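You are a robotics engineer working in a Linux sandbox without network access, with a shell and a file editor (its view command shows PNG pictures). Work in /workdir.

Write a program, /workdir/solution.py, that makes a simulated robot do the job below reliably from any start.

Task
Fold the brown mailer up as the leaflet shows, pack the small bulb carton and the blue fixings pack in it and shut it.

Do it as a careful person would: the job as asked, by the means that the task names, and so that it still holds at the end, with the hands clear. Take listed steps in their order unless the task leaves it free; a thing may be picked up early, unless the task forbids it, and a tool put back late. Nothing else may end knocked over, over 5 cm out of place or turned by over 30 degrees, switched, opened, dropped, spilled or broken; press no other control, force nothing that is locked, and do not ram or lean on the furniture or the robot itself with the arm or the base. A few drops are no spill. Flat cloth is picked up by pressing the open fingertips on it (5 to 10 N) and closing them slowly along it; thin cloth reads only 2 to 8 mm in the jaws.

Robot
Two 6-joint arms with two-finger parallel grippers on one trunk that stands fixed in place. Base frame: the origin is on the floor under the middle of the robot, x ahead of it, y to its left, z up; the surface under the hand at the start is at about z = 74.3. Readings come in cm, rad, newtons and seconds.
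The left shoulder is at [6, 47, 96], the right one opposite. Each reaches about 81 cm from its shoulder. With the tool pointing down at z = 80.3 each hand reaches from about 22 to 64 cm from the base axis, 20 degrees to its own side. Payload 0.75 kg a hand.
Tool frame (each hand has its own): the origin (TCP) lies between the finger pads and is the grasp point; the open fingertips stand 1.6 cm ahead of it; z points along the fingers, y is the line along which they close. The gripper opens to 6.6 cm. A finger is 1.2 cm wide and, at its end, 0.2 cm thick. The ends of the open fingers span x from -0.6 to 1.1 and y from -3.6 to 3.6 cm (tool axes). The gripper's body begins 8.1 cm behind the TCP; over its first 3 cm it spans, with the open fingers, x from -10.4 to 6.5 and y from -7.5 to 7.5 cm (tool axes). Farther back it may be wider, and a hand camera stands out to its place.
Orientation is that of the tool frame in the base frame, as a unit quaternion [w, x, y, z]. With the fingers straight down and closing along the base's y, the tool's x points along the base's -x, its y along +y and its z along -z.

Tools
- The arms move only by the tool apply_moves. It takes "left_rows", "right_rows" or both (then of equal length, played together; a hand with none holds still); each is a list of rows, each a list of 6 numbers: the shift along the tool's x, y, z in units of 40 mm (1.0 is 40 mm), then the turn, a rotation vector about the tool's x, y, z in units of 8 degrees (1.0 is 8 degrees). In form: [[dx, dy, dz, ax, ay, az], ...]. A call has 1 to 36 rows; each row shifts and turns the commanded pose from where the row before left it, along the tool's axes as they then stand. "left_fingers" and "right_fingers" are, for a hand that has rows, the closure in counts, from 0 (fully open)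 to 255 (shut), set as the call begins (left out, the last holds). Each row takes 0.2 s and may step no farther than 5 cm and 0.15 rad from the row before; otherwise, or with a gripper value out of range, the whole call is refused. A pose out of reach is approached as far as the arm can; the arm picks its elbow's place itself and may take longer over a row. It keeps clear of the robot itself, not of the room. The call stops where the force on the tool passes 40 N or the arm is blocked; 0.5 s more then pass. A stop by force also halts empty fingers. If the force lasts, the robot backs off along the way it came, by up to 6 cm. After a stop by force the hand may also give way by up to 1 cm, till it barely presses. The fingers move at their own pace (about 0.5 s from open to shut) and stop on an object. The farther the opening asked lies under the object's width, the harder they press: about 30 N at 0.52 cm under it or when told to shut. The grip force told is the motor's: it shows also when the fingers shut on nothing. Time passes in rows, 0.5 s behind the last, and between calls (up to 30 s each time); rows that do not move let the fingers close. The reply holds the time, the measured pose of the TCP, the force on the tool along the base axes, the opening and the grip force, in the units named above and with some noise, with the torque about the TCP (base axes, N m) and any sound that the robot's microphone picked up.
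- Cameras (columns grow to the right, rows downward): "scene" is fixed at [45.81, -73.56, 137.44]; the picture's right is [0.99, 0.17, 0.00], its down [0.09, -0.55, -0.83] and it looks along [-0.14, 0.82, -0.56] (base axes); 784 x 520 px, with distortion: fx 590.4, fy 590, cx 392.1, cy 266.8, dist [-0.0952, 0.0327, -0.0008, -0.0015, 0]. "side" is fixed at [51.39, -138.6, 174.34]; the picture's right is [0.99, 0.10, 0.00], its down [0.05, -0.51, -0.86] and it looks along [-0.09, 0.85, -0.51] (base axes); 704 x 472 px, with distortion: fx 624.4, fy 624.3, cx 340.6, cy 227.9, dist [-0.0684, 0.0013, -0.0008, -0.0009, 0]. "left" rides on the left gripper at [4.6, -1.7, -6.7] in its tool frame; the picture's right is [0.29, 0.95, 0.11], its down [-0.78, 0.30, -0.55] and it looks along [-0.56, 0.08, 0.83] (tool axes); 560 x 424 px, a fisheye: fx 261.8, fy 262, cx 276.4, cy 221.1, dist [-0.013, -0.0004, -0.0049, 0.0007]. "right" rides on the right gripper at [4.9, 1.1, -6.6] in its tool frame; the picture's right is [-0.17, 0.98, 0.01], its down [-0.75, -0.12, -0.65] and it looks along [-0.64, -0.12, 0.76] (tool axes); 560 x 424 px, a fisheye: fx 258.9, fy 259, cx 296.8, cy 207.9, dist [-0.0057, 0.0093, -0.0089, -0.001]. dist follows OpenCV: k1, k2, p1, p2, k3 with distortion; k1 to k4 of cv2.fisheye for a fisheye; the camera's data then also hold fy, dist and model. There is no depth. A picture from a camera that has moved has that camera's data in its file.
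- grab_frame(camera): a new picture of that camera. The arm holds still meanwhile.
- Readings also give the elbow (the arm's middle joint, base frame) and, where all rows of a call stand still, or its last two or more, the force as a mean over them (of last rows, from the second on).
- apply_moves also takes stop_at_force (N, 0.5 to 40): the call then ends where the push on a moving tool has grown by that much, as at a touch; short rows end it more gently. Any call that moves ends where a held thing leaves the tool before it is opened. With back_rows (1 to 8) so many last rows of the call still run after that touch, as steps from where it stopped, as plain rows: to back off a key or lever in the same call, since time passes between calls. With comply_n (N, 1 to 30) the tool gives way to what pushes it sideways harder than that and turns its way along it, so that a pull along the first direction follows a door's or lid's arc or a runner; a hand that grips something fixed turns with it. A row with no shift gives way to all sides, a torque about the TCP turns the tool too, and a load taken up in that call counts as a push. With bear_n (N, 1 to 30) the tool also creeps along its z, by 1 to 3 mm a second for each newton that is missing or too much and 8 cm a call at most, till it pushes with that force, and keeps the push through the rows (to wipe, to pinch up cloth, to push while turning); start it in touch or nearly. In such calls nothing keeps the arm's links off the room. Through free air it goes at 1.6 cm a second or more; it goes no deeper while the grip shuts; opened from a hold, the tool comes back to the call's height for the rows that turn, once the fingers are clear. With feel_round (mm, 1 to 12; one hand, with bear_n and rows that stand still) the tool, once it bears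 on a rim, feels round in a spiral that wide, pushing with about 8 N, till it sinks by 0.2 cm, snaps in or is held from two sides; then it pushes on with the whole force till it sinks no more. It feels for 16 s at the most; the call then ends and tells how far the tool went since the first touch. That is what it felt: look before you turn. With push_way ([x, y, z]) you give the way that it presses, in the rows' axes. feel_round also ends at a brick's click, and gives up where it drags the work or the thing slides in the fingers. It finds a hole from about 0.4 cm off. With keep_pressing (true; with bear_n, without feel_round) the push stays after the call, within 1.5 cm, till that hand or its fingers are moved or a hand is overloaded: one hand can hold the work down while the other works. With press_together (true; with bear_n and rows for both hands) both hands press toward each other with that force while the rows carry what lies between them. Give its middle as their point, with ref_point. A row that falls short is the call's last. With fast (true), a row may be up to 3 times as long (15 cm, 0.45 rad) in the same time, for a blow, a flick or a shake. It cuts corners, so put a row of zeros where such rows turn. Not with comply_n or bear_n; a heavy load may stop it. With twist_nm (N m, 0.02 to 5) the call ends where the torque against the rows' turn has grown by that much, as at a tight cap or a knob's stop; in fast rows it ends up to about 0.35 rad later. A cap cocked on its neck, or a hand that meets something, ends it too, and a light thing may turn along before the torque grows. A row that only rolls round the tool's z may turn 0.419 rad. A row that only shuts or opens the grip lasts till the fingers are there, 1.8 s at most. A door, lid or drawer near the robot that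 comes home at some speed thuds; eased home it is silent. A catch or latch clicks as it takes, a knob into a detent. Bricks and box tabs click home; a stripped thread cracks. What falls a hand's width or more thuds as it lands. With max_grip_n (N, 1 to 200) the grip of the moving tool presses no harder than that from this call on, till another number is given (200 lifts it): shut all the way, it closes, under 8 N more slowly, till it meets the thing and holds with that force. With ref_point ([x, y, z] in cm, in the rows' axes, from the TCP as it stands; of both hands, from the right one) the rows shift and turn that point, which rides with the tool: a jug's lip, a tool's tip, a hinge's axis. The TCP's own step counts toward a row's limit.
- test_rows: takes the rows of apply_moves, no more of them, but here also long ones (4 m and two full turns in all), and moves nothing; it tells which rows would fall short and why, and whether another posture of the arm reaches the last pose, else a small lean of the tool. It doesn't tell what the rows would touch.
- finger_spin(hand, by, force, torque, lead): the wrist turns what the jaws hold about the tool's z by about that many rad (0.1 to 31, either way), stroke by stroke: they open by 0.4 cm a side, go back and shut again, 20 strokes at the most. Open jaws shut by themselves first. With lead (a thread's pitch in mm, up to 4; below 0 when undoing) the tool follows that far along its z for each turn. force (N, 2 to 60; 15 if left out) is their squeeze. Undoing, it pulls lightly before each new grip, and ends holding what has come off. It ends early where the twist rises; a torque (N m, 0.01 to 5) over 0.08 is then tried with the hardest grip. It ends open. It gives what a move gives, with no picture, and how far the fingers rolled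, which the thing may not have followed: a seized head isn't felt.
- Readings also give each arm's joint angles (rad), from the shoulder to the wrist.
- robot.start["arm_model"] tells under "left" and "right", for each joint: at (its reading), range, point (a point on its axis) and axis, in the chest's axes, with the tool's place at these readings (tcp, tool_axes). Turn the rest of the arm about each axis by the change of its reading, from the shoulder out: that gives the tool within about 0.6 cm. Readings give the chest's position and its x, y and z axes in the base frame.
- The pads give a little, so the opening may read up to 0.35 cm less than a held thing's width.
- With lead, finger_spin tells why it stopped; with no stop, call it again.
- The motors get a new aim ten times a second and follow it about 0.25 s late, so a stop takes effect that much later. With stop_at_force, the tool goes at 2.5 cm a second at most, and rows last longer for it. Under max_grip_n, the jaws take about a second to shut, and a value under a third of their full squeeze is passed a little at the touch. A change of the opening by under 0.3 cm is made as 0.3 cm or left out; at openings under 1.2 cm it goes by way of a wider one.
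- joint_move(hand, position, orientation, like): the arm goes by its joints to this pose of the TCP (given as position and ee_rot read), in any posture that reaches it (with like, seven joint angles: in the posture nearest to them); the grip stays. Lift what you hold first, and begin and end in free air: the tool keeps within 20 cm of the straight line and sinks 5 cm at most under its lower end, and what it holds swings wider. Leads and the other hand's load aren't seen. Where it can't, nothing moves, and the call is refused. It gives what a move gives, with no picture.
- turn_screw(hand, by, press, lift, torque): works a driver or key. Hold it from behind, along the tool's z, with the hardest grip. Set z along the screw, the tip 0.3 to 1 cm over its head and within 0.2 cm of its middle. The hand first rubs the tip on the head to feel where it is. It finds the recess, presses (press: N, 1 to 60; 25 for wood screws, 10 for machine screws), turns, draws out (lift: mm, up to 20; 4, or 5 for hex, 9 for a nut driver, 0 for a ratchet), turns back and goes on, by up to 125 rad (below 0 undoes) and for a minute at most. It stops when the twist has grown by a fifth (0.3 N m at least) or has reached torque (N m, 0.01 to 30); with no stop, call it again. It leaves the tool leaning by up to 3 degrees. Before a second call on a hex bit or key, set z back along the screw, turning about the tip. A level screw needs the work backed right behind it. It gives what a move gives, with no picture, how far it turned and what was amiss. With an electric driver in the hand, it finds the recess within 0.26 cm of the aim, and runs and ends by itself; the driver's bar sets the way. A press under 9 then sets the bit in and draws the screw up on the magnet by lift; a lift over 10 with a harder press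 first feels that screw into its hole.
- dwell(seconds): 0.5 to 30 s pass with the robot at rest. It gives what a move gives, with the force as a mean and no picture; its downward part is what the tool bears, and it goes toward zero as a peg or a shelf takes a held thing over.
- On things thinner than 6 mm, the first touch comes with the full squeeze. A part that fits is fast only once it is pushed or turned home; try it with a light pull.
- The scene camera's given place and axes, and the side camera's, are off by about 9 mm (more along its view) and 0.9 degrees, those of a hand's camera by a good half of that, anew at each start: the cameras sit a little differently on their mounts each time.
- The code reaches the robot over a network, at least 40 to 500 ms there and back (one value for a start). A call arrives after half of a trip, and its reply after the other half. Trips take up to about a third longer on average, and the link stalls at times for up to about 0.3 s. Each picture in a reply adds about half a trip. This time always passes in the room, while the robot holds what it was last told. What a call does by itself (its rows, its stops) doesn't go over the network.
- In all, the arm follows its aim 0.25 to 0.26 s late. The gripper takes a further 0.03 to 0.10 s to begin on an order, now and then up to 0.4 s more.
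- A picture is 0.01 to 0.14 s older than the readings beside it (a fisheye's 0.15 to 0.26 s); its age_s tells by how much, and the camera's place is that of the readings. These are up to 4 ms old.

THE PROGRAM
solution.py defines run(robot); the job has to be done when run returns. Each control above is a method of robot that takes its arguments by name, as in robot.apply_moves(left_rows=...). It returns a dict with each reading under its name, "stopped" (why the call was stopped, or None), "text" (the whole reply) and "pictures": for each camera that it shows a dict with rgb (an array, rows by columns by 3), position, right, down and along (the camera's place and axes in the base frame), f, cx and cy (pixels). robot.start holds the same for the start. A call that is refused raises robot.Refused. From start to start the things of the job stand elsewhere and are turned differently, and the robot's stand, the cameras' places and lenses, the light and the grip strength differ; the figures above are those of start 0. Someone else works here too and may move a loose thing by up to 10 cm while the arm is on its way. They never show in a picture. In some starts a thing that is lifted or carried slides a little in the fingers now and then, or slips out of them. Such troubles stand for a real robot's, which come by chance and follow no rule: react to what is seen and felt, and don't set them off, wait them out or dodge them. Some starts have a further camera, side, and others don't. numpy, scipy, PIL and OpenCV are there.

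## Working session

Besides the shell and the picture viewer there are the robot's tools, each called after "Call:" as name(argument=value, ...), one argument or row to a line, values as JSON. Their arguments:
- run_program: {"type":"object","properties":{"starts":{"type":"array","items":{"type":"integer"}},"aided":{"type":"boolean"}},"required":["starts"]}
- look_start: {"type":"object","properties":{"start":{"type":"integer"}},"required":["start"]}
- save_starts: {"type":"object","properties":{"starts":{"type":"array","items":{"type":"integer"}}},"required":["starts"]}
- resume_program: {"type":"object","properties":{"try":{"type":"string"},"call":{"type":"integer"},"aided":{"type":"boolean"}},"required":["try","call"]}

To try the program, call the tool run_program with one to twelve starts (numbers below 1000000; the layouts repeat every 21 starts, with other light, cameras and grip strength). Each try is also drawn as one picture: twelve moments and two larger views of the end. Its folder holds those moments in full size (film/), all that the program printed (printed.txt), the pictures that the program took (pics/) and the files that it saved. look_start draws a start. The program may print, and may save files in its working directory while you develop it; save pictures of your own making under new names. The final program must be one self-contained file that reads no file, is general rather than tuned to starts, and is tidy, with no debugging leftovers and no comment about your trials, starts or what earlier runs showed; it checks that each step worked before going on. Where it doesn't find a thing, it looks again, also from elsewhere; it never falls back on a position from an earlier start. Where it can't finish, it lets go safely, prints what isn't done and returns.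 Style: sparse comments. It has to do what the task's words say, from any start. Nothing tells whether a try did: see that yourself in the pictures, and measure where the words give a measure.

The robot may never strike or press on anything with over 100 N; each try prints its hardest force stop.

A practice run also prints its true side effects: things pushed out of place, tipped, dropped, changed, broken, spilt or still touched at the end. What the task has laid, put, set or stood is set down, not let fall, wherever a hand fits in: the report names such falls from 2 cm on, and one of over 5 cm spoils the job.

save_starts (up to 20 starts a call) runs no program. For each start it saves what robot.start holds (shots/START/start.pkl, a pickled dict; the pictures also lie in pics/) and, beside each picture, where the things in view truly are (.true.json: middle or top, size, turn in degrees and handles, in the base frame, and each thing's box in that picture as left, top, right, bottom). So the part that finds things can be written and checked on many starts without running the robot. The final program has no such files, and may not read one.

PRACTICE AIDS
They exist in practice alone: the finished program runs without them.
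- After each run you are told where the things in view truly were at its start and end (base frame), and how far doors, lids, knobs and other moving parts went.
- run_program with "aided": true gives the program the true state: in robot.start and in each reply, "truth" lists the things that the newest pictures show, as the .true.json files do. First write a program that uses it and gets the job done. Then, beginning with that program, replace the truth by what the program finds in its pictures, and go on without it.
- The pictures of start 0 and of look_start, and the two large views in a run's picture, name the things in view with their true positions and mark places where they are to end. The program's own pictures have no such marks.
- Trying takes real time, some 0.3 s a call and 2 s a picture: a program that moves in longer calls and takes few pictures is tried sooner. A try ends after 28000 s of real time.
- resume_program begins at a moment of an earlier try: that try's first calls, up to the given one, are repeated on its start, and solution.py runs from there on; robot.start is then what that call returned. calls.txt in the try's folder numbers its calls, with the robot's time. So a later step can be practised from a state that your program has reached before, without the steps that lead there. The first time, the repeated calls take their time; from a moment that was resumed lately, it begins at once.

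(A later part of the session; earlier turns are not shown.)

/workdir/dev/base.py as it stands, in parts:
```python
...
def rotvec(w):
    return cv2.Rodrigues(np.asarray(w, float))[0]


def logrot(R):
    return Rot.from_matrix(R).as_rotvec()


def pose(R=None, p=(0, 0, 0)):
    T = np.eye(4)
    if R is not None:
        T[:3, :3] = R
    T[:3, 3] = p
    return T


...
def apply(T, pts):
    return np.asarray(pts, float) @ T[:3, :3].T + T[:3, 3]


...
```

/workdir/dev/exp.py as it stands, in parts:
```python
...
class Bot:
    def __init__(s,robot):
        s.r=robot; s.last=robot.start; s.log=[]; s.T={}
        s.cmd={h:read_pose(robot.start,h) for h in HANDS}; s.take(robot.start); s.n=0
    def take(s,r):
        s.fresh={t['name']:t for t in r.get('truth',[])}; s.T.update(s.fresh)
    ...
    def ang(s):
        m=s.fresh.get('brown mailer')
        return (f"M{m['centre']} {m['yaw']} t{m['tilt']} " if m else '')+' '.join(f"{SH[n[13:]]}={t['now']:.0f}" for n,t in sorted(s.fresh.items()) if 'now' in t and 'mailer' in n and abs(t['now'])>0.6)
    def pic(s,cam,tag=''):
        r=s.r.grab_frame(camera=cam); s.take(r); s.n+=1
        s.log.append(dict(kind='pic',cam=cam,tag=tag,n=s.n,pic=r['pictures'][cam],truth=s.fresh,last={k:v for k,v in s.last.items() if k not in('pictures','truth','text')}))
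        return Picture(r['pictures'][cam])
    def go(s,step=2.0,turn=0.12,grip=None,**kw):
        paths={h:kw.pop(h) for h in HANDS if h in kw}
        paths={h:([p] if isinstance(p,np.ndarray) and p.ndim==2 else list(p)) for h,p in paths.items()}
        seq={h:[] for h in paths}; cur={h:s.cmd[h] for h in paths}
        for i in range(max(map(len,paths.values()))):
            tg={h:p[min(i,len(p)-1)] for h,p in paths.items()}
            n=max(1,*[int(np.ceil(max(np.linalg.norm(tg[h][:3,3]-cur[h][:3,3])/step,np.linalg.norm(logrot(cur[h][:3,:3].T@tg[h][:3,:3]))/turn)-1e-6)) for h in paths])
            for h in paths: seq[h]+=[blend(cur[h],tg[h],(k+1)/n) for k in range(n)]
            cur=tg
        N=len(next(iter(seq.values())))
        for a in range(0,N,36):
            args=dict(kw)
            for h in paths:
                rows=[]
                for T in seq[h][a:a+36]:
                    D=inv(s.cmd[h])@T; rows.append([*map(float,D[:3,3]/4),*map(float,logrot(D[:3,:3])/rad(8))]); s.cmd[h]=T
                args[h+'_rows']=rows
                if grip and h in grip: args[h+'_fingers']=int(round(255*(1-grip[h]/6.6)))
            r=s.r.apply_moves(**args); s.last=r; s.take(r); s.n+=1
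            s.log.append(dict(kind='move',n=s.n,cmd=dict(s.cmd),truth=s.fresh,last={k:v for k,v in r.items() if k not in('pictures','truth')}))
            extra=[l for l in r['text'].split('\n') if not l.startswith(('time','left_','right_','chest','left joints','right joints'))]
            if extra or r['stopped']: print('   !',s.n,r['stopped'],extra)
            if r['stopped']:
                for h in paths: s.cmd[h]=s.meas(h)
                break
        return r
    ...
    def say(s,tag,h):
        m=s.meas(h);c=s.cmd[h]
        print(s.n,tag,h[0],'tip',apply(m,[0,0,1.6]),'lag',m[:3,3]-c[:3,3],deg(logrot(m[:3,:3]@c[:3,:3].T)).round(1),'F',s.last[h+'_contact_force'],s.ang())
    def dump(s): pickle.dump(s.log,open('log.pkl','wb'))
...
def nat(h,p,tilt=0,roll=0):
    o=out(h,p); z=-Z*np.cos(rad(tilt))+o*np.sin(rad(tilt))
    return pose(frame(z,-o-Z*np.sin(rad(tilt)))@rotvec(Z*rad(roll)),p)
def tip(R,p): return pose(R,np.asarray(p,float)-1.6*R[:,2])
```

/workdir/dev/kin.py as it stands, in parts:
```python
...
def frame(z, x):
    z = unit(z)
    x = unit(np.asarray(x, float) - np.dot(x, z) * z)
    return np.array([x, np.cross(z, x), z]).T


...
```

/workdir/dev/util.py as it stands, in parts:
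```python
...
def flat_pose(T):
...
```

View /workdir/tmp/a.png

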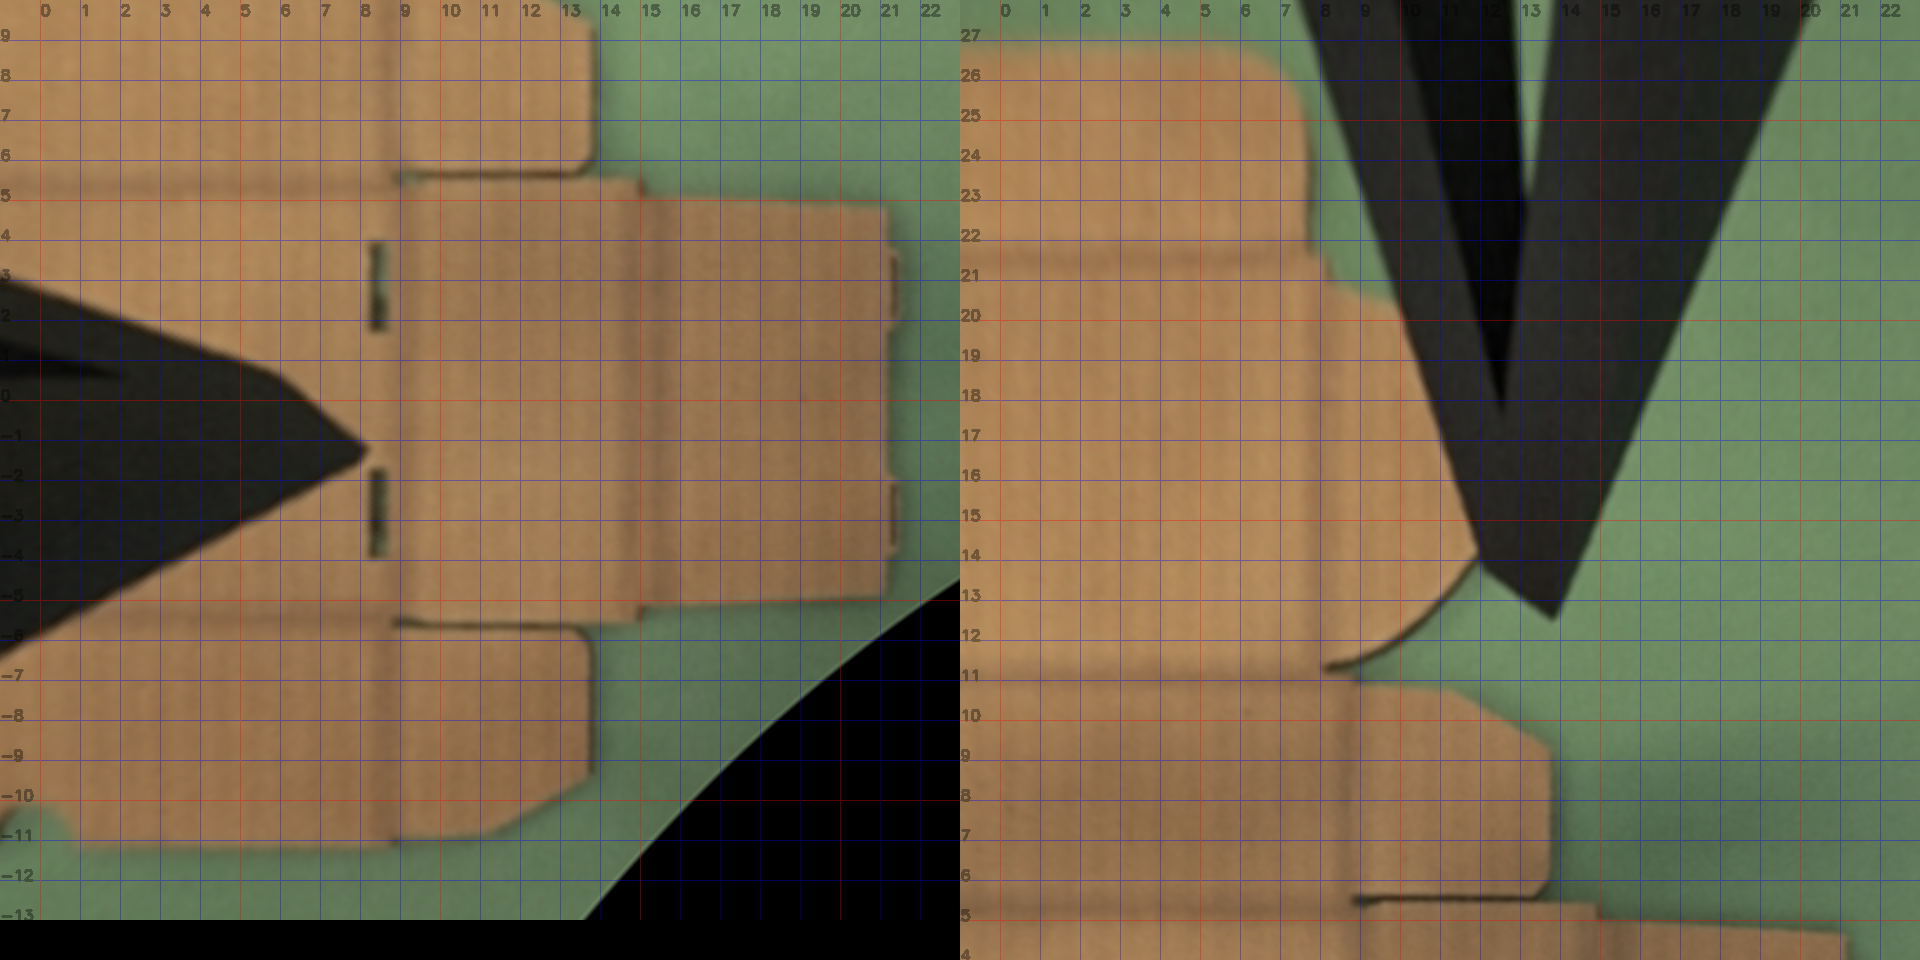

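```bash
cd /workdir; cat > dev/head.txt <<'E'
import sys; sys.path.insert(0,'/workdir/dev')
from exp import *
def run(robot):
    b=Bot(robot)
    try: main(b)
    finally: b.dump(); print('.'+' '*1500+'.')
E
cat dev/head.txt > solution.py; cat >> solution.py <<'E'
def main(b):
    M=flat_pose(b.T); W=lambda *p: apply(M,p); U,V=M[:3,0],M[:3,1]
    RL=nat('left',W(2,4,0),15)[:3,:3]
    t=rad(35); RR=frame(U*np.sin(t)-Z*np.cos(t),-V)
    b.go(left=tip(RL,W(2,4,4)),right=tip(RR,W(-13.5,-4,4)),grip={'left':0,'right':0},step=3)
    print(b.last['right_joint angles'])
    for z in (2,1,0.5,0,-0.5,-1,-1.5):
        b.go(left=tip(RL,W(2,4,z)),right=tip(RR,W(-13.5,-4,max(z,-1)))); b.say(z,'left'); b.say(z,'right')
    b.pic('right'); b.pic('scene')
    for u in (-12,-11.5,-11,-10.5,-10):
        b.go(right=tip(RR,W(u,-4,-0.6))); b.say(u,'right')
    b.pic('right')
    arc=lambda a,r: W(-5.4-r*np.cos(rad(a)),-4,r*np.sin(rad(a)))
    for a in (0,10,20,30,45):
        b.go(right=tip(RR,arc(a,4.6))); b.say(a,'right')
    b.pic('right'); b.pic('scene')
    for a in (20,60,75,90,75,60,45,75,90,105,120,105,90,75,60,90,120,140,120,100,80):
        b.go(right=tip(RR,arc(a,4.6))); b.say(a,'right')
    b.pic('right'); b.pic('scene')
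    for i in range(3):
        b.take(b.r.dwell(seconds=3)); print(b.ang())
E
```

```text
(no output)
```

Call:
run_program(
  starts=[7],
  aided=true,
)

```text
start 7: the program ran to its end; ended at 49 s after 49 calls; force stops 0; side effects: none; picture: runs/004_start7/film.png
truly, at the start (base frame, cm): brown mailer middle [37.5, 1.9, 74.7], turned -97.0 degrees; small bulb carton middle [43.1, -37.7, 76.2], turned -83.0 degrees; brown mailer inside top [37.9, 1.8, 74.9], turned -97.0 degrees; blue fixings pack middle [31.7, 23.7, 75.5], turned -77.0 degrees; brown mailer right inner wall middle [35.4, -16.7, 74.7], turned to 0.0 degrees (shut 90.0, open 0.0); brown mailer right wall top middle [35.8, -13.5, 74.7], turned to 0.0 degrees (shut 90.0, open 0.0); brown mailer right outer wall middle [36.2, -10.3, 74.7], turned to -0.0 degrees (shut 90.0, open 0.0); brown mailer left front ear middle [30.7, 14.1, 74.7], turned to -0.0 degrees (shut 90.0, open 0.0); brown mailer right back ear middle [44.4, -10.3, 74.7], turned to 0.0 degrees (shut 90.0, open 0.0); brown mailer left outer wall middle [38.9, 14.0, 74.7], turned to -0.0 degrees (shut 90.0, open 0.0); brown mailer left wall top middle [39.3, 17.3, 74.7], turned to 0.0 degrees (shut 90.0, open 0.0); brown mailer left inner wall middle [39.7, 20.4, 74.7], turned to 0.0 degrees (shut 90.0, open 0.0); brown mailer right front ear middle [28.1, -8.5, 74.7], turned to -0.0 degrees (shut 90.0, open 0.0); brown mailer front wall middle [29.3, 2.8, 74.7], turned to 0.0 degrees (shut 90.0, open 0.0); brown mailer left back ear middle [46.9, 12.2, 74.7], turned to 0.0 degrees (shut 90.0, open 0.0); brown mailer right lid wing middle [52.8, -10.3, 74.7], turned to 0.0 degrees (shut 90.0, open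 0.0)
truly, at the end (base frame, cm): brown mailer middle [37.5, 1.9, 74.7], turned -97.0 degrees; small bulb carton middle [43.1, -37.7, 76.2], turned -83.0 degrees; brown mailer inside top [37.9, 1.8, 74.9], turned -97.0 degrees; blue fixings pack middle [31.7, 23.7, 75.5], turned -77.0 degrees; brown mailer left outer wall middle [38.9, 14.0, 74.7], turned to -0.0 degrees (shut 90.0, open 0.0); brown mailer back wall middle [45.8, 0.9, 74.7], turned to -0.0 degrees (shut 90.0, open 0.0); brown mailer left back ear middle [46.9, 12.2, 74.7], turned to 0.0 degrees (shut 90.0, open 0.0); brown mailer front wall middle [29.3, 2.8, 74.7], turned to 0.0 degrees (shut 90.0, open 0.0); brown mailer left wall top middle [39.3, 17.3, 74.7], turned to 0.0 degrees (shut 90.0, open 0.0); brown mailer right front ear middle [28.1, -8.5, 74.7], turned to -0.0 degrees (shut 90.0, open 0.0); brown mailer left front ear middle [30.7, 14.1, 74.7], turned to -0.0 degrees (shut 90.0, open 0.0); brown mailer right outer wall middle [36.2, -10.3, 74.7], turned to -0.0 degrees (shut 90.0, open 0.0); brown mailer right wall top middle [35.8, -13.5, 74.7], turned to 0.0 degrees (shut 90.0, open 0.0); brown mailer left inner wall middle [39.7, 20.4, 74.7], turned to 0.0 degrees (shut 90.0, open 0.0); brown mailer right inner wall middle [35.4, -16.7, 74.7], turned to 0.0 degrees (shut 90.0, open 0.0); brown mailer lid middle [53.9, 0.0, 74.7], turned to -0.0 degrees (shut 90.0, open 0.0)
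truly, parts that move: brown mailer right inner wall turns from 90 (shut) to 0 (open) degrees: 0 at the start, 0 to 0 on the way, 0 at the end; brown mailer right wall top turns from 90 (shut) to 0 (open) degrees: 0 at the start, 0 to 0 on the way, 0 at the end; brown mailer right outer wall turns from 90 (shut) to 0 (open) degrees: -0 at the start, -0 to -0 on the way, -0 at the end; brown mailer left front ear turns from 90 (shut) to 0 (open) degrees: -0 at the start, -0 to -0 on the way, -0 at the end; brown mailer right back ear turns from 90 (shut) to 0 (open) degrees: 0 at the start, 0 to 0 on the way, 0 at the end; brown mailer left outer wall turns from 90 (shut) to 0 (open) degrees: -0 at the start, -0 to -0 on the way, -0 at the end; brown mailer left wall top turns from 90 (shut) to 0 (open) degrees: 0 at the start, 0 to 0 on the way, 0 at the end; brown mailer left inner wall turns from 90 (shut) to 0 (open) degrees: 0 at the start, 0 to 0 on the way, 0 at the end
F [1.9, 4.5, -3.8] M[37.5, 1.9, 74.7] -97.0 t0 
38 60 r tip [31.43 -4.52 83.53] lag [ 2.09 -3.21  5.02] [ 2.9  3.  -9.8] F [2.2, 6.9, -2.4] M[37.5, 1.9, 74.7] -97.0 t0 
39 90 r tip [33.45 -5.73 83.51] lag [ 1.83 -4.12  4.38] [  1.9   3.2 -10.3] F [0.3, 2.0, -3.3] M[37.5, 1.9, 74.7] -97.0 t0 
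40 120 r tip [35.49 -6.2  83.55] lag [ 1.59 -4.35  5.05] [  2.8   3.1 -10.4] F [-2.6, -6.0, 0.4] M[37.5, 1.9, 74.7] -97.0 t0 
41 140 r tip [36.55 -6.44 82.7 ] lag [ 1.43 -4.46  5.22] [  3.    3.  -10.4] F [-3.6, -6.4, 1.4] M[37.5, 1.9, 74.7] -97.0 t0 
42 120 r tip [35.59 -6.12 82.72] lag [ 1.69 -4.27  4.21] [ 2.3  3.2 -9.8] F [0.0, 1.6, -3.4] M[37.5, 1.9, 74.7] -97.0 t0 
43 100 r tip [34.17 -5.62 83.21] lag [ 1.76 -3.94  4.16] [ 2.1  3.3 -9.7] F [1.2, 4.9, -4.2] M[37.5, 1.9, 74.7] -97.0 t0 
44 80 r tip [32.71 -5.01 83.42] lag [ 1.89 -3.52  4.36] [ 2.5  3.1 -9.7] F [4.2, 8.0, -4.2] M[37.5, 1.9, 74.7] -97.0 t0 
M[37.5, 1.9, 74.7] -97.0 t0 
M[37.5, 1.9, 74.7] -97.0 t0 
M[37.5, 1.9, 74.7] -97.0 t0 
.                                                                                                                                                                                                                                                                                                                                                                                                                                                                                                                                                                                                                                                                                                                                                                                                                                                                                                                                                                                                                                                                                                                                                                                                                                                                                                                                                                                                                                                                                                                                                            .
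```

```bash
cd /workdir; cat runs/004*/printed.txt | tr -s ' '; python3 dev/show.py 4 -n 4 -w 450 -z 25
```

```text
 ! 1 None ["right hand out of reach, approached as far as the arm can: row 12 (row 12: the arm would meet the robot's body; short by 1.6 cm and 0.07 rad)"]
[1.389, 0.625, 0.0, 1.545, -0.632, 1.091, 0.463]
2 2 l tip [39.53 5.96 79.06] lag [-0.44 0.32 2.49] [0.2 0.9 3.9] F [0.6, -0.8, 3.1] M[37.5, 1.9, 74.7] -97.0 t0 
2 2 r tip [25.58 -2.96 79.67] lag [ 2. -2.3 3.14] [ 2.8 2.9 -10.3] F [0.1, -7.3, 1.4] M[37.5, 1.9, 74.7] -97.0 t0 
 ! 3 None ["right hand out of reach, approached as far as the arm can: row 1 (row 1: the arm would meet the robot's body; short by 0.9 cm and 0.0 rad)"]
3 1 l tip [39.57 5.92 78.01] lag [-0.4 0.28 2.44] [0.2 0.9 3.9] F [0.9, -2.2, 2.8] M[37.5, 1.9, 74.7] -97.0 t0 
3 1 r tip [25.61 -2.9 79.52] lag [ 2.03 -2.24 3.99] [ 3. 2.7 -10.3] F [-0.3, -5.6, 2.3] M[37.5, 1.9, 74.7] -97.0 t0 
 ! 4 None ["right hand out of reach, approached as far as the arm can: row 1 (row 1: the arm would meet the robot's body; short by 0.5 cm and 0.0 rad)"]
4 0.5 l tip [39.56 5.97 77.53] lag [-0.41 0.33 2.46] [0. 0.9 3.9] F [0.9, -1.8, 2.0] M[37.5, 1.9, 74.7] -97.0 t0 
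4 0.5 r tip [25.61 -2.92 79.48] lag [ 2.03 -2.26 4.45] [ 2.9 2.8 -10.4] F [-0.8, -7.5, 1.7] M[37.5, 1.9, 74.7] -97.0 t0 
 ! 5 None ["right hand out of reach, approached as far as the arm can: row 1 (row 1: the arm would meet the robot's body; short by 0.6 cm and 0.0 rad)"]
5 0 l tip [39.48 6.01 77.06] lag [-0.49 0.37 2.49] [0.1 1. 3.9] F [1.3, -0.5, 2.7] M[37.5, 1.9, 74.7] -97.0 t0 
5 0 r tip [25.61 -2.92 79.47] lag [ 2.03 -2.26 4.94] [ 2.9 2.8 -10.4] F [-1.8, -7.2, 2.6] M[37.5, 1.9, 74.7] -97.0 t0 
 ! 6 None ["right hand out of reach, approached as far as the arm can: row 1 (row 1: the arm would meet the robot's body; short by 0.5 cm and 0.0 rad)"]
6 -0.5 l tip [39.48 6.03 76.55] lag [-0.48 0.39 2.48] [0.1 1.1 3.8] F [1.0, 0.1, 2.2] M[37.5, 1.9, 74.7] -97.0 t0 
6 -0.5 r tip [25.61 -2.92 79.47] lag [ 2.03 -2.26 5.44] [ 2.9 2.8 -10.4] F [-1.7, -7.0, 2.6] M[37.5, 1.9, 74.7] -97.0 t0 
 ! 7 None ["right hand out of reach, approached as far as the arm can: row 1 (row 1: the arm would meet the robot's body; short by 0.6 cm and 0.0 rad)"]
7 -1 l tip [39.49 6.03 76.05] lag [-0.48 0.39 2.48] [0.1 1. 3.7] F [0.3, -0.8, 2.7] M[37.5, 1.9, 74.7] -97.0 t0 
7 -1 r tip [25.61 -2.92 79.47] lag [ 2.03 -2.26 5.94] [ 2.9 2.8 -10.4] F [-0.9, -6.9, 2.7] M[37.5, 1.9, 74.7] -97.0 t0 
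8 -1.5 l tip [39.44 6.06 75.48] lag [-0.52 0.42 2.41] [0.3 1.1 3.7] F [0.3, 0.2, 2.7] M[37.5, 1.9, 74.7] -97.0 t0 
8 -1.5 r tip [25.61 -2.92 79.47] lag [ 2.03 -2.26 5.94] [ 2.9 2.8 -10.4] F [-1.5, -6.2, 2.3] M[37.5, 1.9, 74.7] -97.0 t0 
11 -12 r tip [27.03 -3.25 79.48] lag [ 1.96 -2.42 5.55] [ 2.9 2.8 -10.4] F [-1.2, -1.6, -0.2] M[37.5, 1.9, 74.7] -97.0 t0 
12 -11.5 r tip [27.38 -3.27 79.47] lag [ 1.81 -2.38 5.54] [ 3. 2.8 -10.3] F [-0.5, 1.1, 0.4] M[37.5, 1.9, 74.7] -97.0 t0 
13 -11 r tip [27.83 -3.34 79.47] lag [ 1.77 -2.39 5.54] [ 3.2 2.8 -10.3] F [2.1, 3.2, 0.8] M[37.5, 1.9, 74.7] -97.0 t0 
14 -10.5 r tip [28.37 -3.49 79.47] lag [ 1.81 -2.49 5.54] [ 3.2 2.8 -10.3] F [1.3, 3.9, 0.0] M[37.5, 1.9, 74.7] -97.0 t0 
15 -10 r tip [28.85 -3.58 79.47] lag [ 1.79 -2.53 5.54] [ 3.2 2.8 -10.3] F [0.4, 1.8, 0.5] M[37.5, 1.9, 74.7] -97.0 t0 
17 0 r tip [28.86 -3.63 79.48] lag [ 1.8 -2.57 4.95] [ 2.9 2.9 -10. ] F [1.5, 6.5, -3.4] M[37.5, 1.9, 74.7] -97.0 t0 
18 10 r tip [28.91 -3.75 79.86] lag [ 1.78 -2.68 4.54] [ 2.5 2.9 -9.9] F [2.0, 8.6, -4.6] M[37.5, 1.9, 74.7] -97.0 t0 
19 20 r tip [29.05 -3.88 80.62] lag [ 1.72 -2.78 4.52] [ 2.4 2.8 -9.9] F [1.9, 7.4, -5.1] M[37.5, 1.9, 74.7] -97.0 t0 
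20 30 r tip [29.51 -4.1 81.38] lag [ 1.84 -2.96 4.55] [ 2.4 2.9 -10. ] F [1.5, 6.6, -4.4] M[37.5, 1.9, 74.7] -97.0 t0 
21 45 r tip [30.25 -4.39 82.28] lag [ 1.86 -3.17 4.5 ] [ 2.4 2.9 -10.1] F [1.7, 6.9, -3.8] M[37.5, 1.9, 74.7] -97.0 t0 
24 20 r tip [29.29 -3.74 82.03] lag [ 1.96 -2.66 5.93] [ 3.5 2.7 -10.2] F [-0.7, -0.8, 2.3] M[37.5, 1.9, 74.7] -97.0 t0 
25 60 r tip [31.22 -4.95 82.78] lag [ 1.89 -3.61 4.27] [ 1.9 3.1 -10. ] F [0.8, 1.2, -4.9] M[37.5, 1.9, 74.7] -97.0 t0 
26 75 r tip [32.19 -5.42 83.19] lag [ 1.76 -3.95 4.22] [ 1.6 3.1 -10.3] F [0.3, -0.6, -4.9] M[37.5, 1.9, 74.7] -97.0 t0 
27 90 r tip [33.29 -5.87 83.24] lag [ 1.67 -4.26 4.11] [ 1.5 3.3 -10.3] F [0.6, 1.0, -4.2] M[37.5, 1.9, 74.7] -97.0 t0 
28 75 r tip [32.34 -5.27 83.23] lag [ 1.91 -3.81 4.27] [ 1.9 3.3 -9.9] F [1.1, 3.0, -4.6] M[37.5, 1.9, 74.7] -97.0 t0 
29 60 r tip [31.3 -4.78 83.23] lag [ 1.97 -3.45 4.72] [ 2.3 3.1 -9.9] F [1.2, 2.6, -2.5] M[37.5, 1.9, 74.7] -97.0 t0 
30 45 r tip [30.42 -4.26 83.26] lag [ 2.03 -3.06 5.48] [ 3. 3. -9.9] F [0.2, -0.7, -0.8] M[37.5, 1.9, 74.7] -97.0 t0 
31 75 r tip [32.23 -5.37 83.25] lag [ 1.8 -3.9 4.28] [ 1.6 3.1 -10.3] F [1.1, -0.3, -4.5] M[37.5, 1.9, 74.7] -97.0 t0 
32 90 r tip [33.39 -5.91 83.33] lag [ 1.78 -4.29 4.2 ] [ 1.5 3.3 -10.5] F [0.8, 0.3, -2.8] M[37.5, 1.9, 74.7] -97.0 t0 
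33 105 r tip [34.49 -6.07 83.49] lag [ 1.7 -4.34 4.53] [ 2.1 3.4 -10.5] F [-0.7, -1.2, -2.0] M[37.5, 1.9, 74.7] -97.0 t0 
34 120 r tip [35.5 -6.27 83.56] lag [ 1.6 -4.42 5.06] [ 2.8 3.1 -10.4] F [-2.6, -6.0, 1.3] M[37.5, 1.9, 74.7] -97.0 t0 
35 105 r tip [34.54 -5.83 83.55] lag [ 1.74 -4.11 4.58] [ 2.3 3.1 -9.9] F [-1.3, -3.1, -2.4] M[37.5, 1.9, 74.7] -97.0 t0 
36 90 r tip [33.51 -5.45 83.57] lag [ 1.89 -3.86 4.44] [ 2.3 3.2 -9.9] F [1.9, 3.5, -3.7] M[37.5, 1.9, 74.7] -97.0 t0 
37 75 r tip [32.39 -4.99 83.56] lag [ 1.96 -3.54 4.59] [ 2.3 3.1 -9.9] F [1.9, 4.5, -3.8] M[37.5, 1.9, 74.7] -97.0 t0 
38 60 r tip [31.43 -4.52 83.53] lag [ 2.09 -3.21 5.02] [ 2.9 3. -9.8] F [2.2, 6.9, -2.4] M[37.5, 1.9, 74.7] -97.0 t0 
39 90 r tip [33.45 -5.73 83.51] lag [ 1.83 -4.12 4.38] [ 1.9 3.2 -10.3] F [0.3, 2.0, -3.3] M[37.5, 1.9, 74.7] -97.0 t0 
40 120 r tip [35.49 -6.2 83.55] lag [ 1.59 -4.35 5.05] [ 2.8 3.1 -10.4] F [-2.6, -6.0, 0.4] M[37.5, 1.9, 74.7] -97.0 t0 
41 140 r tip [36.55 -6.44 82.7 ] lag [ 1.43 -4.46 5.22] [ 3. 3. -10.4] F [-3.6, -6.4, 1.4] M[37.5, 1.9, 74.7] -97.0 t0 
42 120 r tip [35.59 -6.12 82.72] lag [ 1.69 -4.27 4.21] [ 2.3 3.2 -9.8] F [0.0, 1.6, -3.4] M[37.5, 1.9, 74.7] -97.0 t0 
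43 100 r tip [34.17 -5.62 83.21] lag [ 1.76 -3.94 4.16] [ 2.1 3.3 -9.7] F [1.2, 4.9, -4.2] M[37.5, 1.9, 74.7] -97.0 t0 
44 80 r tip [32.71 -5.01 83.42] lag [ 1.89 -3.52 4.36] [ 2.5 3.1 -9.7] F [4.2, 8.0, -4.2] M[37.5, 1.9, 74.7] -97.0 t0 
M[37.5, 1.9, 74.7] -97.0 t0 
M[37.5, 1.9, 74.7] -97.0 t0 
M[37.5, 1.9, 74.7] -97.0 t0 
. .
7
```

View /workdir/tmp/a.png

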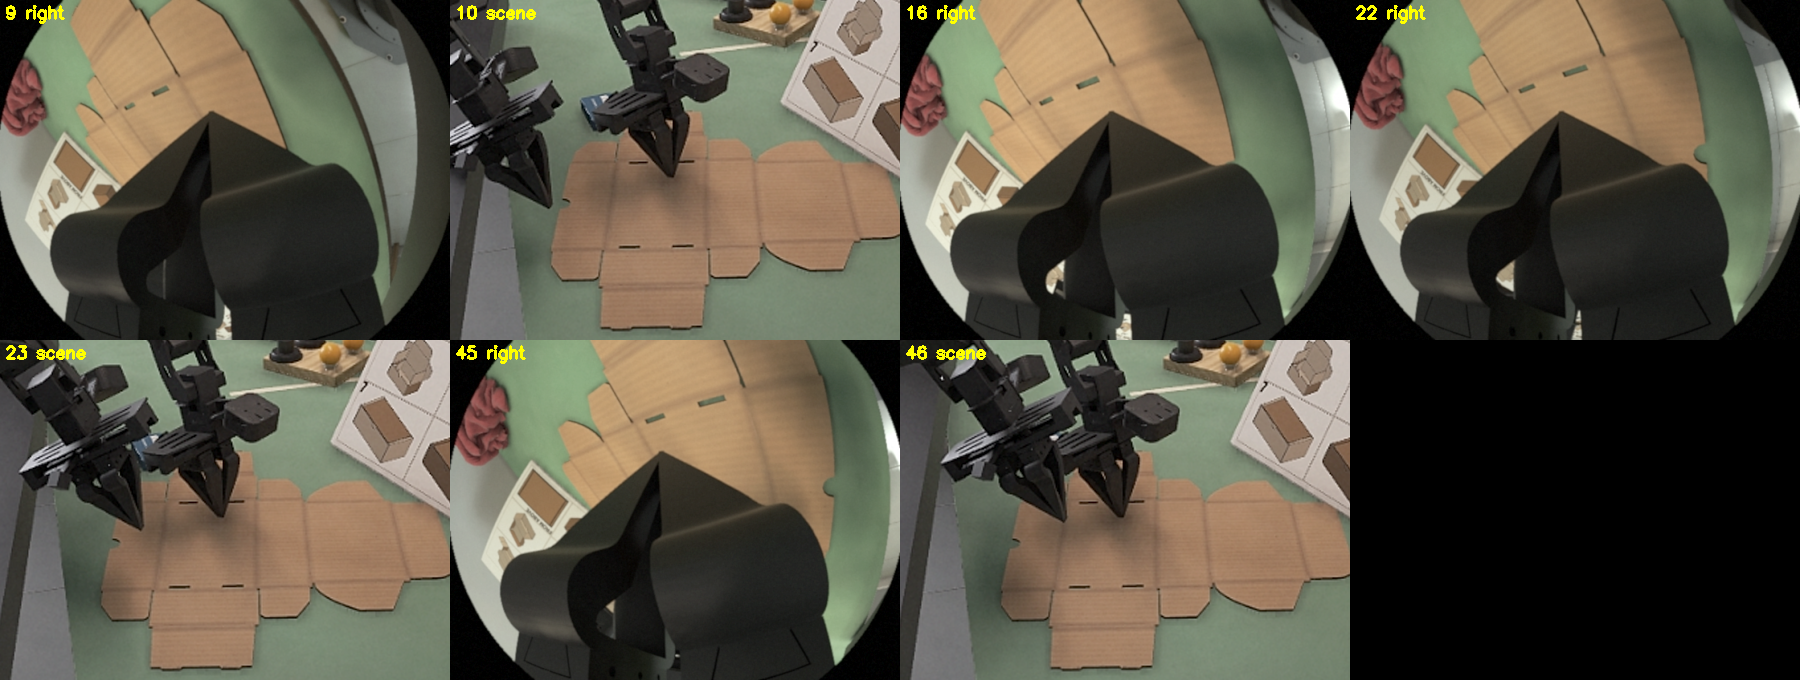

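```bash
cd /workdir; python3 - <<'E'
s=open('dev/exp.py').read()
s=s.replace("""            if r['stopped']:
""","""            if r['stopped'] or 'out of reach' in r['text']:
""")
s=s.replace("print('   !',s.n,r['stopped'],extra)","print('   !',s.n,r['stopped'],[e.replace('out of reach, approached as far as the arm can','OOR') for e in extra])")
s=s.replace("""        print(s.n,tag,h[0],'tip',apply(m,[0,0,1.6]),'lag',m[:3,3]-c[:3,3],deg(logrot(m[:3,:3]@c[:3,:3].T)).round(1),'F',s.last[h+'_contact_force'],s.ang())""",
"""        f=lambda v,k=1:','.join(f'{x:.{k}f}' for x in v)
        print(s.n,tag,h[0],f(apply(inv(s.M)@m,[0,0,1.6])),'lag',f(m[:3,3]-c[:3,3]),'F',f(s.last[h+'_contact_force'],0),s.ang())""")
s=s.replace("""        return (f"M{m['centre']} {m['yaw']} t{m['tilt']} " if m else '')+""","""        t=f"M{m['centre']} {m['yaw']} t{m['tilt']} " if m else ''
        t,s.lastm=('' if t==s.lastm else t),t
        return t+""")
s=s.replace("s.log=[];","s.log=[]; s.lastm=''; s.M=np.eye(4);")
open('dev/exp.py','w').write(s)
E
cat > dev/head.txt <<'E'
import sys; sys.path.insert(0,'/workdir/dev')
from exp import *
import contextlib
def run(robot):
    b=Bot(robot)
    with open('out.txt','w',buffering=1) as f, contextlib.redirect_stdout(f):
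        try: main(b)
        finally: b.dump()
E
cat dev/head.txt > solution.py; cat >> solution.py <<'E'
import re,time
def rows(c,path):
    o=[]
    for T in path:
        D=inv(c)@T; o.append([*map(float,D[:3,3]/4),*map(float,logrot(D[:3,:3])/rad(8))]); c=T
    return o
def main(b):
    rng=np.random.default_rng(0); res=[]; t0=time.time()
    for i in range(110):
        def rr(h,p): return rotvec(np.r_[rng.uniform(-.5,.5,2),0])@nat(h,p,10,rng.uniform(-120,120))[:3,:3]
        if i<40:
            y=rng.uniform(-15,0); R=rr('right',(25,y,0)); z=rng.uniform(75,80)
            P={'right':[pose(R,(32,y,90))]+[pose(R,(32-.5*k,y,z)) for k in range(35)],'left':[nat('left',(35,35,95))]*36}
        else:
            a=rng.uniform(-.8,.8); d=np.array([np.sin(a),np.cos(a),0]); c=np.array([34,0,80]); RL,RR=rr('left',c),rr('right',c); dz=Z*rng.uniform(-2,2)
            P={'left':[pose(RL,c+20*Y+10*Z)]+[pose(RL,c+dz+d*(10-.35*k)) for k in range(35)],'right':[pose(RR,c-20*Y+10*Z)]+[pose(RR,c-dz-d*(10-.35*k)) for k in range(35)]}
        try: r=b.r.test_rows(**{h+'_rows':rows(b.cmd[h],p) for h,p in P.items()})
        except b.r.Refused as e: print(e); continue
        res.append((P,r['text']))
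    pickle.dump(res,open('probe.pkl','wb')); print(time.time()-t0)
    b.M=M=flat_pose(b.T); W=lambda *p: apply(M,p); U,V=M[:3,0],M[:3,1]
    RL=nat('left',W(2,4,0),20)[:3,:3]
    t=rad(15); RR=frame(U*np.sin(t)-Z*np.cos(t),-V); off=3.3*RR[:,1]*np.sign(RR[:,1]@U)
    F=lambda p: tip(RR,p+off)
    b.go(left=tip(RL,W(3,6,4)),right=F(W(-13,-5,4)),grip={'left':0},step=3)
    for z in (1,0.5,0,-0.5,-1,-1.5):
        b.go(left=tip(RL,W(3,6,z)),right=F(W(-13,-5,max(z,-1)))); b.say(z,'left'); b.say(z,'right')
    b.pic('right'); b.pic('scene')
    for u in (-12,-11,-10.5,-10):
        b.go(right=F(W(u,-5,-0.6))); b.say(u,'right')
    b.pic('right')
    arc=lambda a,r: W(-5.4-r*np.cos(rad(a)),-5,r*np.sin(rad(a)))
    for a in (0,10,20,30,45):
        b.go(right=F(arc(a,4.6))); b.say(a,'right')
    b.pic('right'); b.pic('scene')
    for a in (20,60,90,60,45,90,120,90,60,120,140,100,80):
        b.go(right=F(arc(a,4.6))); b.say(a,'right')
    b.pic('right'); b.pic('scene')
    for i in range(3):
        b.take(b.r.dwell(seconds=3)); print(b.ang())
E
```

```text
(no output)
```

Call:
run_program(
  starts=[7],
  aided=true,
)

```text
start 7: the program ran to its end; ended at 60 s after 149 calls; force stops 1, the hardest at 53 N; side effects: spares box is still touched; picture: runs/005_start7/film.png
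truly, at the start (base frame, cm): brown mailer middle [37.5, 1.9, 74.7], turned -97.0 degrees; small bulb carton middle [43.1, -37.7, 76.2], turned -83.0 degrees; brown mailer inside top [37.9, 1.8, 74.9], turned -97.0 degrees; blue fixings pack middle [31.7, 23.7, 75.5], turned -77.0 degrees; brown mailer right inner wall middle [35.4, -16.7, 74.7], turned to 0.0 degrees (shut 90.0, open 0.0); brown mailer right wall top middle [35.8, -13.5, 74.7], turned to 0.0 degrees (shut 90.0, open 0.0); brown mailer right outer wall middle [36.2, -10.3, 74.7], turned to -0.0 degrees (shut 90.0, open 0.0); brown mailer left front ear middle [30.7, 14.1, 74.7], turned to -0.0 degrees (shut 90.0, open 0.0); brown mailer right back ear middle [44.4, -10.3, 74.7], turned to 0.0 degrees (shut 90.0, open 0.0); brown mailer left outer wall middle [38.9, 14.0, 74.7], turned to -0.0 degrees (shut 90.0, open 0.0); brown mailer left wall top middle [39.3, 17.3, 74.7], turned to 0.0 degrees (shut 90.0, open 0.0); brown mailer left inner wall middle [39.7, 20.4, 74.7], turned to 0.0 degrees (shut 90.0, open 0.0); brown mailer right front ear middle [28.1, -8.5, 74.7], turned to -0.0 degrees (shut 90.0, open 0.0); brown mailer front wall middle [29.3, 2.8, 74.7], turned to 0.0 degrees (shut 90.0, open 0.0); brown mailer left back ear middle [46.9, 12.2, 74.7], turned to 0.0 degrees (shut 90.0, open 0.0); brown mailer right lid wing middle [52.8, -10.3, 74.7], turned to 0.0 degrees (shut 90.0, open 0.0)
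truly, at the end (base frame, cm): brown mailer middle [38.1, 1.2, 74.7], turned -96.0 degrees; small bulb carton middle [43.1, -37.7, 76.2], turned -83.0 degrees; brown mailer inside top [38.5, 1.1, 74.9], turned -96.0 degrees; blue fixings pack middle [31.7, 23.7, 75.5], turned -77.0 degrees; brown mailer left outer wall middle [39.4, 13.4, 74.8], turned to 0.1 degrees (shut 90.0, open 0.0); brown mailer left back ear middle [47.4, 11.6, 74.8], turned to 0.0 degrees (shut 90.0, open 0.0); brown mailer back wall middle [46.4, 0.3, 74.7], turned to -0.0 degrees (shut 90.0, open 0.0); brown mailer front wall middle [29.9, 2.0, 74.8], turned to 0.5 degrees (shut 90.0, open 0.0); brown mailer right front ear middle [28.8, -9.3, 74.8], turned to 0.2 degrees (shut 90.0, open 0.0); brown mailer right outer wall middle [36.9, -11.0, 74.8], turned to 0.2 degrees (shut 90.0, open 0.0); brown mailer left wall top middle [39.7, 16.6, 74.8], turned to -0.0 degrees (shut 90.0, open 0.0); brown mailer left front ear middle [31.2, 13.3, 74.8], turned to 0.0 degrees (shut 90.0, open 0.0); brown mailer right wall top middle [36.5, -14.2, 74.8], turned to 0.0 degrees (shut 90.0, open 0.0); brown mailer left inner wall middle [40.0, 19.7, 74.8], turned to -0.0 degrees (shut 90.0, open 0.0); brown mailer left lid wing middle [55.6, 9.8, 74.8], turned to 0.0 degrees (shut 90.0, open 0.0); brown mailer right back ear middle [45.1, -11.0, 74.8], turned to 0.0 degrees (shut 90.0, open 0.0)
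truly, parts that move: brown mailer right inner wall turns from 90 (shut) to 0 (open) degrees: 0 at the start, 0 to 0 on the way, 0 at the end; brown mailer right wall top turns from 90 (shut) to 0 (open) degrees: 0 at the start, 0 to 0 on the way, 0 at the end; brown mailer right outer wall turns from 90 (shut) to 0 (open) degrees: -0 at the start, -0 to 0.2 on the way, 0.2 at the end; brown mailer left front ear turns from 90 (shut) to 0 (open) degrees: -0 at the start, -0 to -0 on the way, 0 at the end; brown mailer right back ear turns from 90 (shut) to 0 (open) degrees: 0 at the start, 0 to 0 on the way, 0 at the end; brown mailer left outer wall turns from 90 (shut) to 0 (open) degrees: -0 at the start, -0 to 0.1 on the way, 0.1 at the end; brown mailer left wall top turns from 90 (shut) to 0 (open) degrees: 0 at the start, 0 to 0 on the way, -0 at the end; brown mailer left inner wall turns from 90 (shut) to 0 (open) degrees: 0 at the start, 0 to 0 on the way, -0 at the end
```

```bash
cd /workdir; cat runs/005*/out.txt | tr -s ' '; python3 dev/show.py 5 -n 4 -w 450 -z 25
```

```text
34.14976668357849
2 1 l 3.1,5.7,1.6 lag 0.1,-0.3,0.6 F 0,-0,3 M[37.5, 1.9, 74.7] -97.0 t0 
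2 1 r -9.7,-5.0,2.3 lag 0.1,0.0,0.4 F -0,-5,2 
3 0.5 l 3.1,5.7,1.0 lag 0.1,-0.3,0.5 F 0,-1,3 
3 0.5 r -9.6,-4.8,1.8 lag 0.2,0.2,0.4 F 0,-1,2 
4 0 l 3.2,5.6,0.8 lag 0.2,-0.4,0.8 F -2,2,8 M[37.6, 1.8, 74.7] -97.0 t0 
4 0 r -9.6,-4.8,1.3 lag 0.2,0.2,0.4 F 0,-1,2 
 ! 5 None ["right hand OOR: row 1 (row 1: the arm would meet the robot's body; short by 0.5 cm and 0.0 rad)"]
5 -0.5 l 3.3,5.6,0.8 lag 0.0,0.0,0.0 F -4,5,14 M[37.7, 1.7, 74.7] -97.0 t0 
5 -0.5 r -9.6,-4.8,1.3 lag 0.0,0.0,0.0 F -0,-1,2 
 ! 6 None ["right hand OOR: row 1 (row 1: the arm would meet the robot's body; short by 1.5 cm and 0.0 rad)"]
6 -1 l 3.7,5.3,0.8 lag 0.0,0.0,0.0 F -8,9,29 M[37.9, 1.4, 74.7] -97.0 t0 
6 -1 r -9.6,-4.8,1.3 lag 0.0,0.0,0.0 F 0,-1,3 
 ! 7 stopped in row 2 (left hand): the force on the tool passed its limit at 53 N (the readings are from after the stop); the commanded pose is now the measured one ["right hand OOR: row 1 (row 1: the arm would meet the robot's body; short by 0.8 cm and 0.0 rad)", 'stops so far: 1, the hardest at 53 N', 'stopped in row 2 (left hand): the force on the tool passed its limit at 53 N (the readings are from after the stop); the commanded pose is now the measured one']
7 -1.5 l 3.8,5.2,0.8 lag 0.0,0.0,0.0 F -8,8,27 M[38.0, 1.3, 74.7] -97.0 t0 
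7 -1.5 r -9.6,-4.8,1.3 lag 0.0,0.0,0.0 F 0,-2,-0 
 ! 10 None ['stops so far: 1, the hardest at 53 N']
10 -12 r -8.8,-4.7,1.0 lag 0.1,0.3,0.7 F -0,1,3 
 ! 11 None ['stops so far: 1, the hardest at 53 N']
11 -11 r -8.5,-4.8,0.8 lag -0.6,0.2,0.5 F -4,-6,5 
 ! 12 None ['stops so far: 1, the hardest at 53 N']
12 -10.5 r -8.4,-4.7,0.8 lag -1.0,0.4,0.5 F -6,-8,6 
 ! 13 None ['stops so far: 1, the hardest at 53 N']
13 -10 r -8.2,-4.6,0.7 lag -1.3,0.5,0.5 F -8,-10,7 
 ! 15 None ['stops so far: 1, the hardest at 53 N']
15 0 r -7.7,-4.8,0.7 lag -0.8,0.3,-0.1 F -4,-3,1 M[38.1, 1.3, 74.7] -96.0 t0 
 ! 16 None ['stops so far: 1, the hardest at 53 N']
16 10 r -7.6,-5.2,0.7 lag -0.9,-0.1,-0.9 F -2,-0,-4 M[38.1, 1.2, 74.7] -96.0 t0 
 ! 17 None ['stops so far: 1, the hardest at 53 N']
17 20 r -7.3,-5.4,1.1 lag -0.8,-0.3,-1.3 F 0,0,-5 
 ! 18 None ['stops so far: 1, the hardest at 53 N']
18 30 r -6.6,-5.5,1.8 lag -0.4,-0.4,-1.3 F 1,0,-5 
 ! 19 None ['stops so far: 1, the hardest at 53 N']
19 45 r -5.9,-5.5,2.7 lag -0.4,-0.4,-1.4 F 0,0,-5 
 ! 22 None ['stops so far: 1, the hardest at 53 N']
22 20 r -6.6,-4.8,2.6 lag -0.0,0.2,0.2 F 2,4,0 
 ! 23 None ['stops so far: 1, the hardest at 53 N']
23 60 r -4.8,-5.5,3.5 lag -0.4,-0.5,-1.3 F -0,-0,-5 
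 ! 24 None ['stops so far: 1, the hardest at 53 N']
24 90 r -2.5,-5.3,4.8 lag -0.3,-0.3,-0.7 F -2,-4,-2 
 ! 25 None ['stops so far: 1, the hardest at 53 N']
25 60 r -4.6,-5.0,4.0 lag -0.1,0.0,-0.8 F 5,9,-3 
 ! 26 None ['stops so far: 1, the hardest at 53 N']
26 45 r -5.5,-5.0,3.5 lag -0.0,-0.0,-0.6 F 4,9,-3 
 ! 27 None ['stops so far: 1, the hardest at 53 N']
27 90 r -2.4,-5.3,4.9 lag -0.2,-0.2,-0.5 F -2,-3,-2 
 ! 28 None ['right hand OOR: row 2 (row 2: the arm would meet the other arm; short by 0.4 cm and 0.0 rad)', 'stops so far: 1, the hardest at 53 N']
28 120 r -0.5,-5.1,5.2 lag 0.0,0.0,0.0 F -5,-8,2 
 ! 29 None ['stops so far: 1, the hardest at 53 N']
29 90 r -2.2,-4.8,4.8 lag 0.0,0.2,-0.7 F 2,3,-1 
 ! 30 None ['stops so far: 1, the hardest at 53 N']
30 60 r -4.5,-5.1,3.7 lag 0.0,-0.0,-1.1 F 6,10,-4 
 ! 31 None ['right hand OOR: row 3 (row 3: the arm would meet the other arm; short by 0.9 cm and 0.0 rad)', 'stops so far: 1, the hardest at 53 N']
31 120 r -0.8,-4.9,4.9 lag 0.0,0.0,0.0 F -6,-10,2 
 ! 32 None ['right hand OOR: row 1 (row 1: the arm would meet the other arm; short by 1.2 cm and 0.0 rad)', 'stops so far: 1, the hardest at 53 N']
32 140 r -0.8,-4.9,4.9 lag 0.0,0.0,0.0 F -5,-10,2 
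 ! 33 None ['stops so far: 1, the hardest at 53 N']
33 100 r -1.1,-4.8,4.9 lag 0.3,0.1,-0.5 F 3,6,-2 
 ! 34 None ['stops so far: 1, the hardest at 53 N']
34 80 r -3.0,-5.2,4.2 lag 0.0,-0.1,-1.2 F 4,10,-3 



7
```

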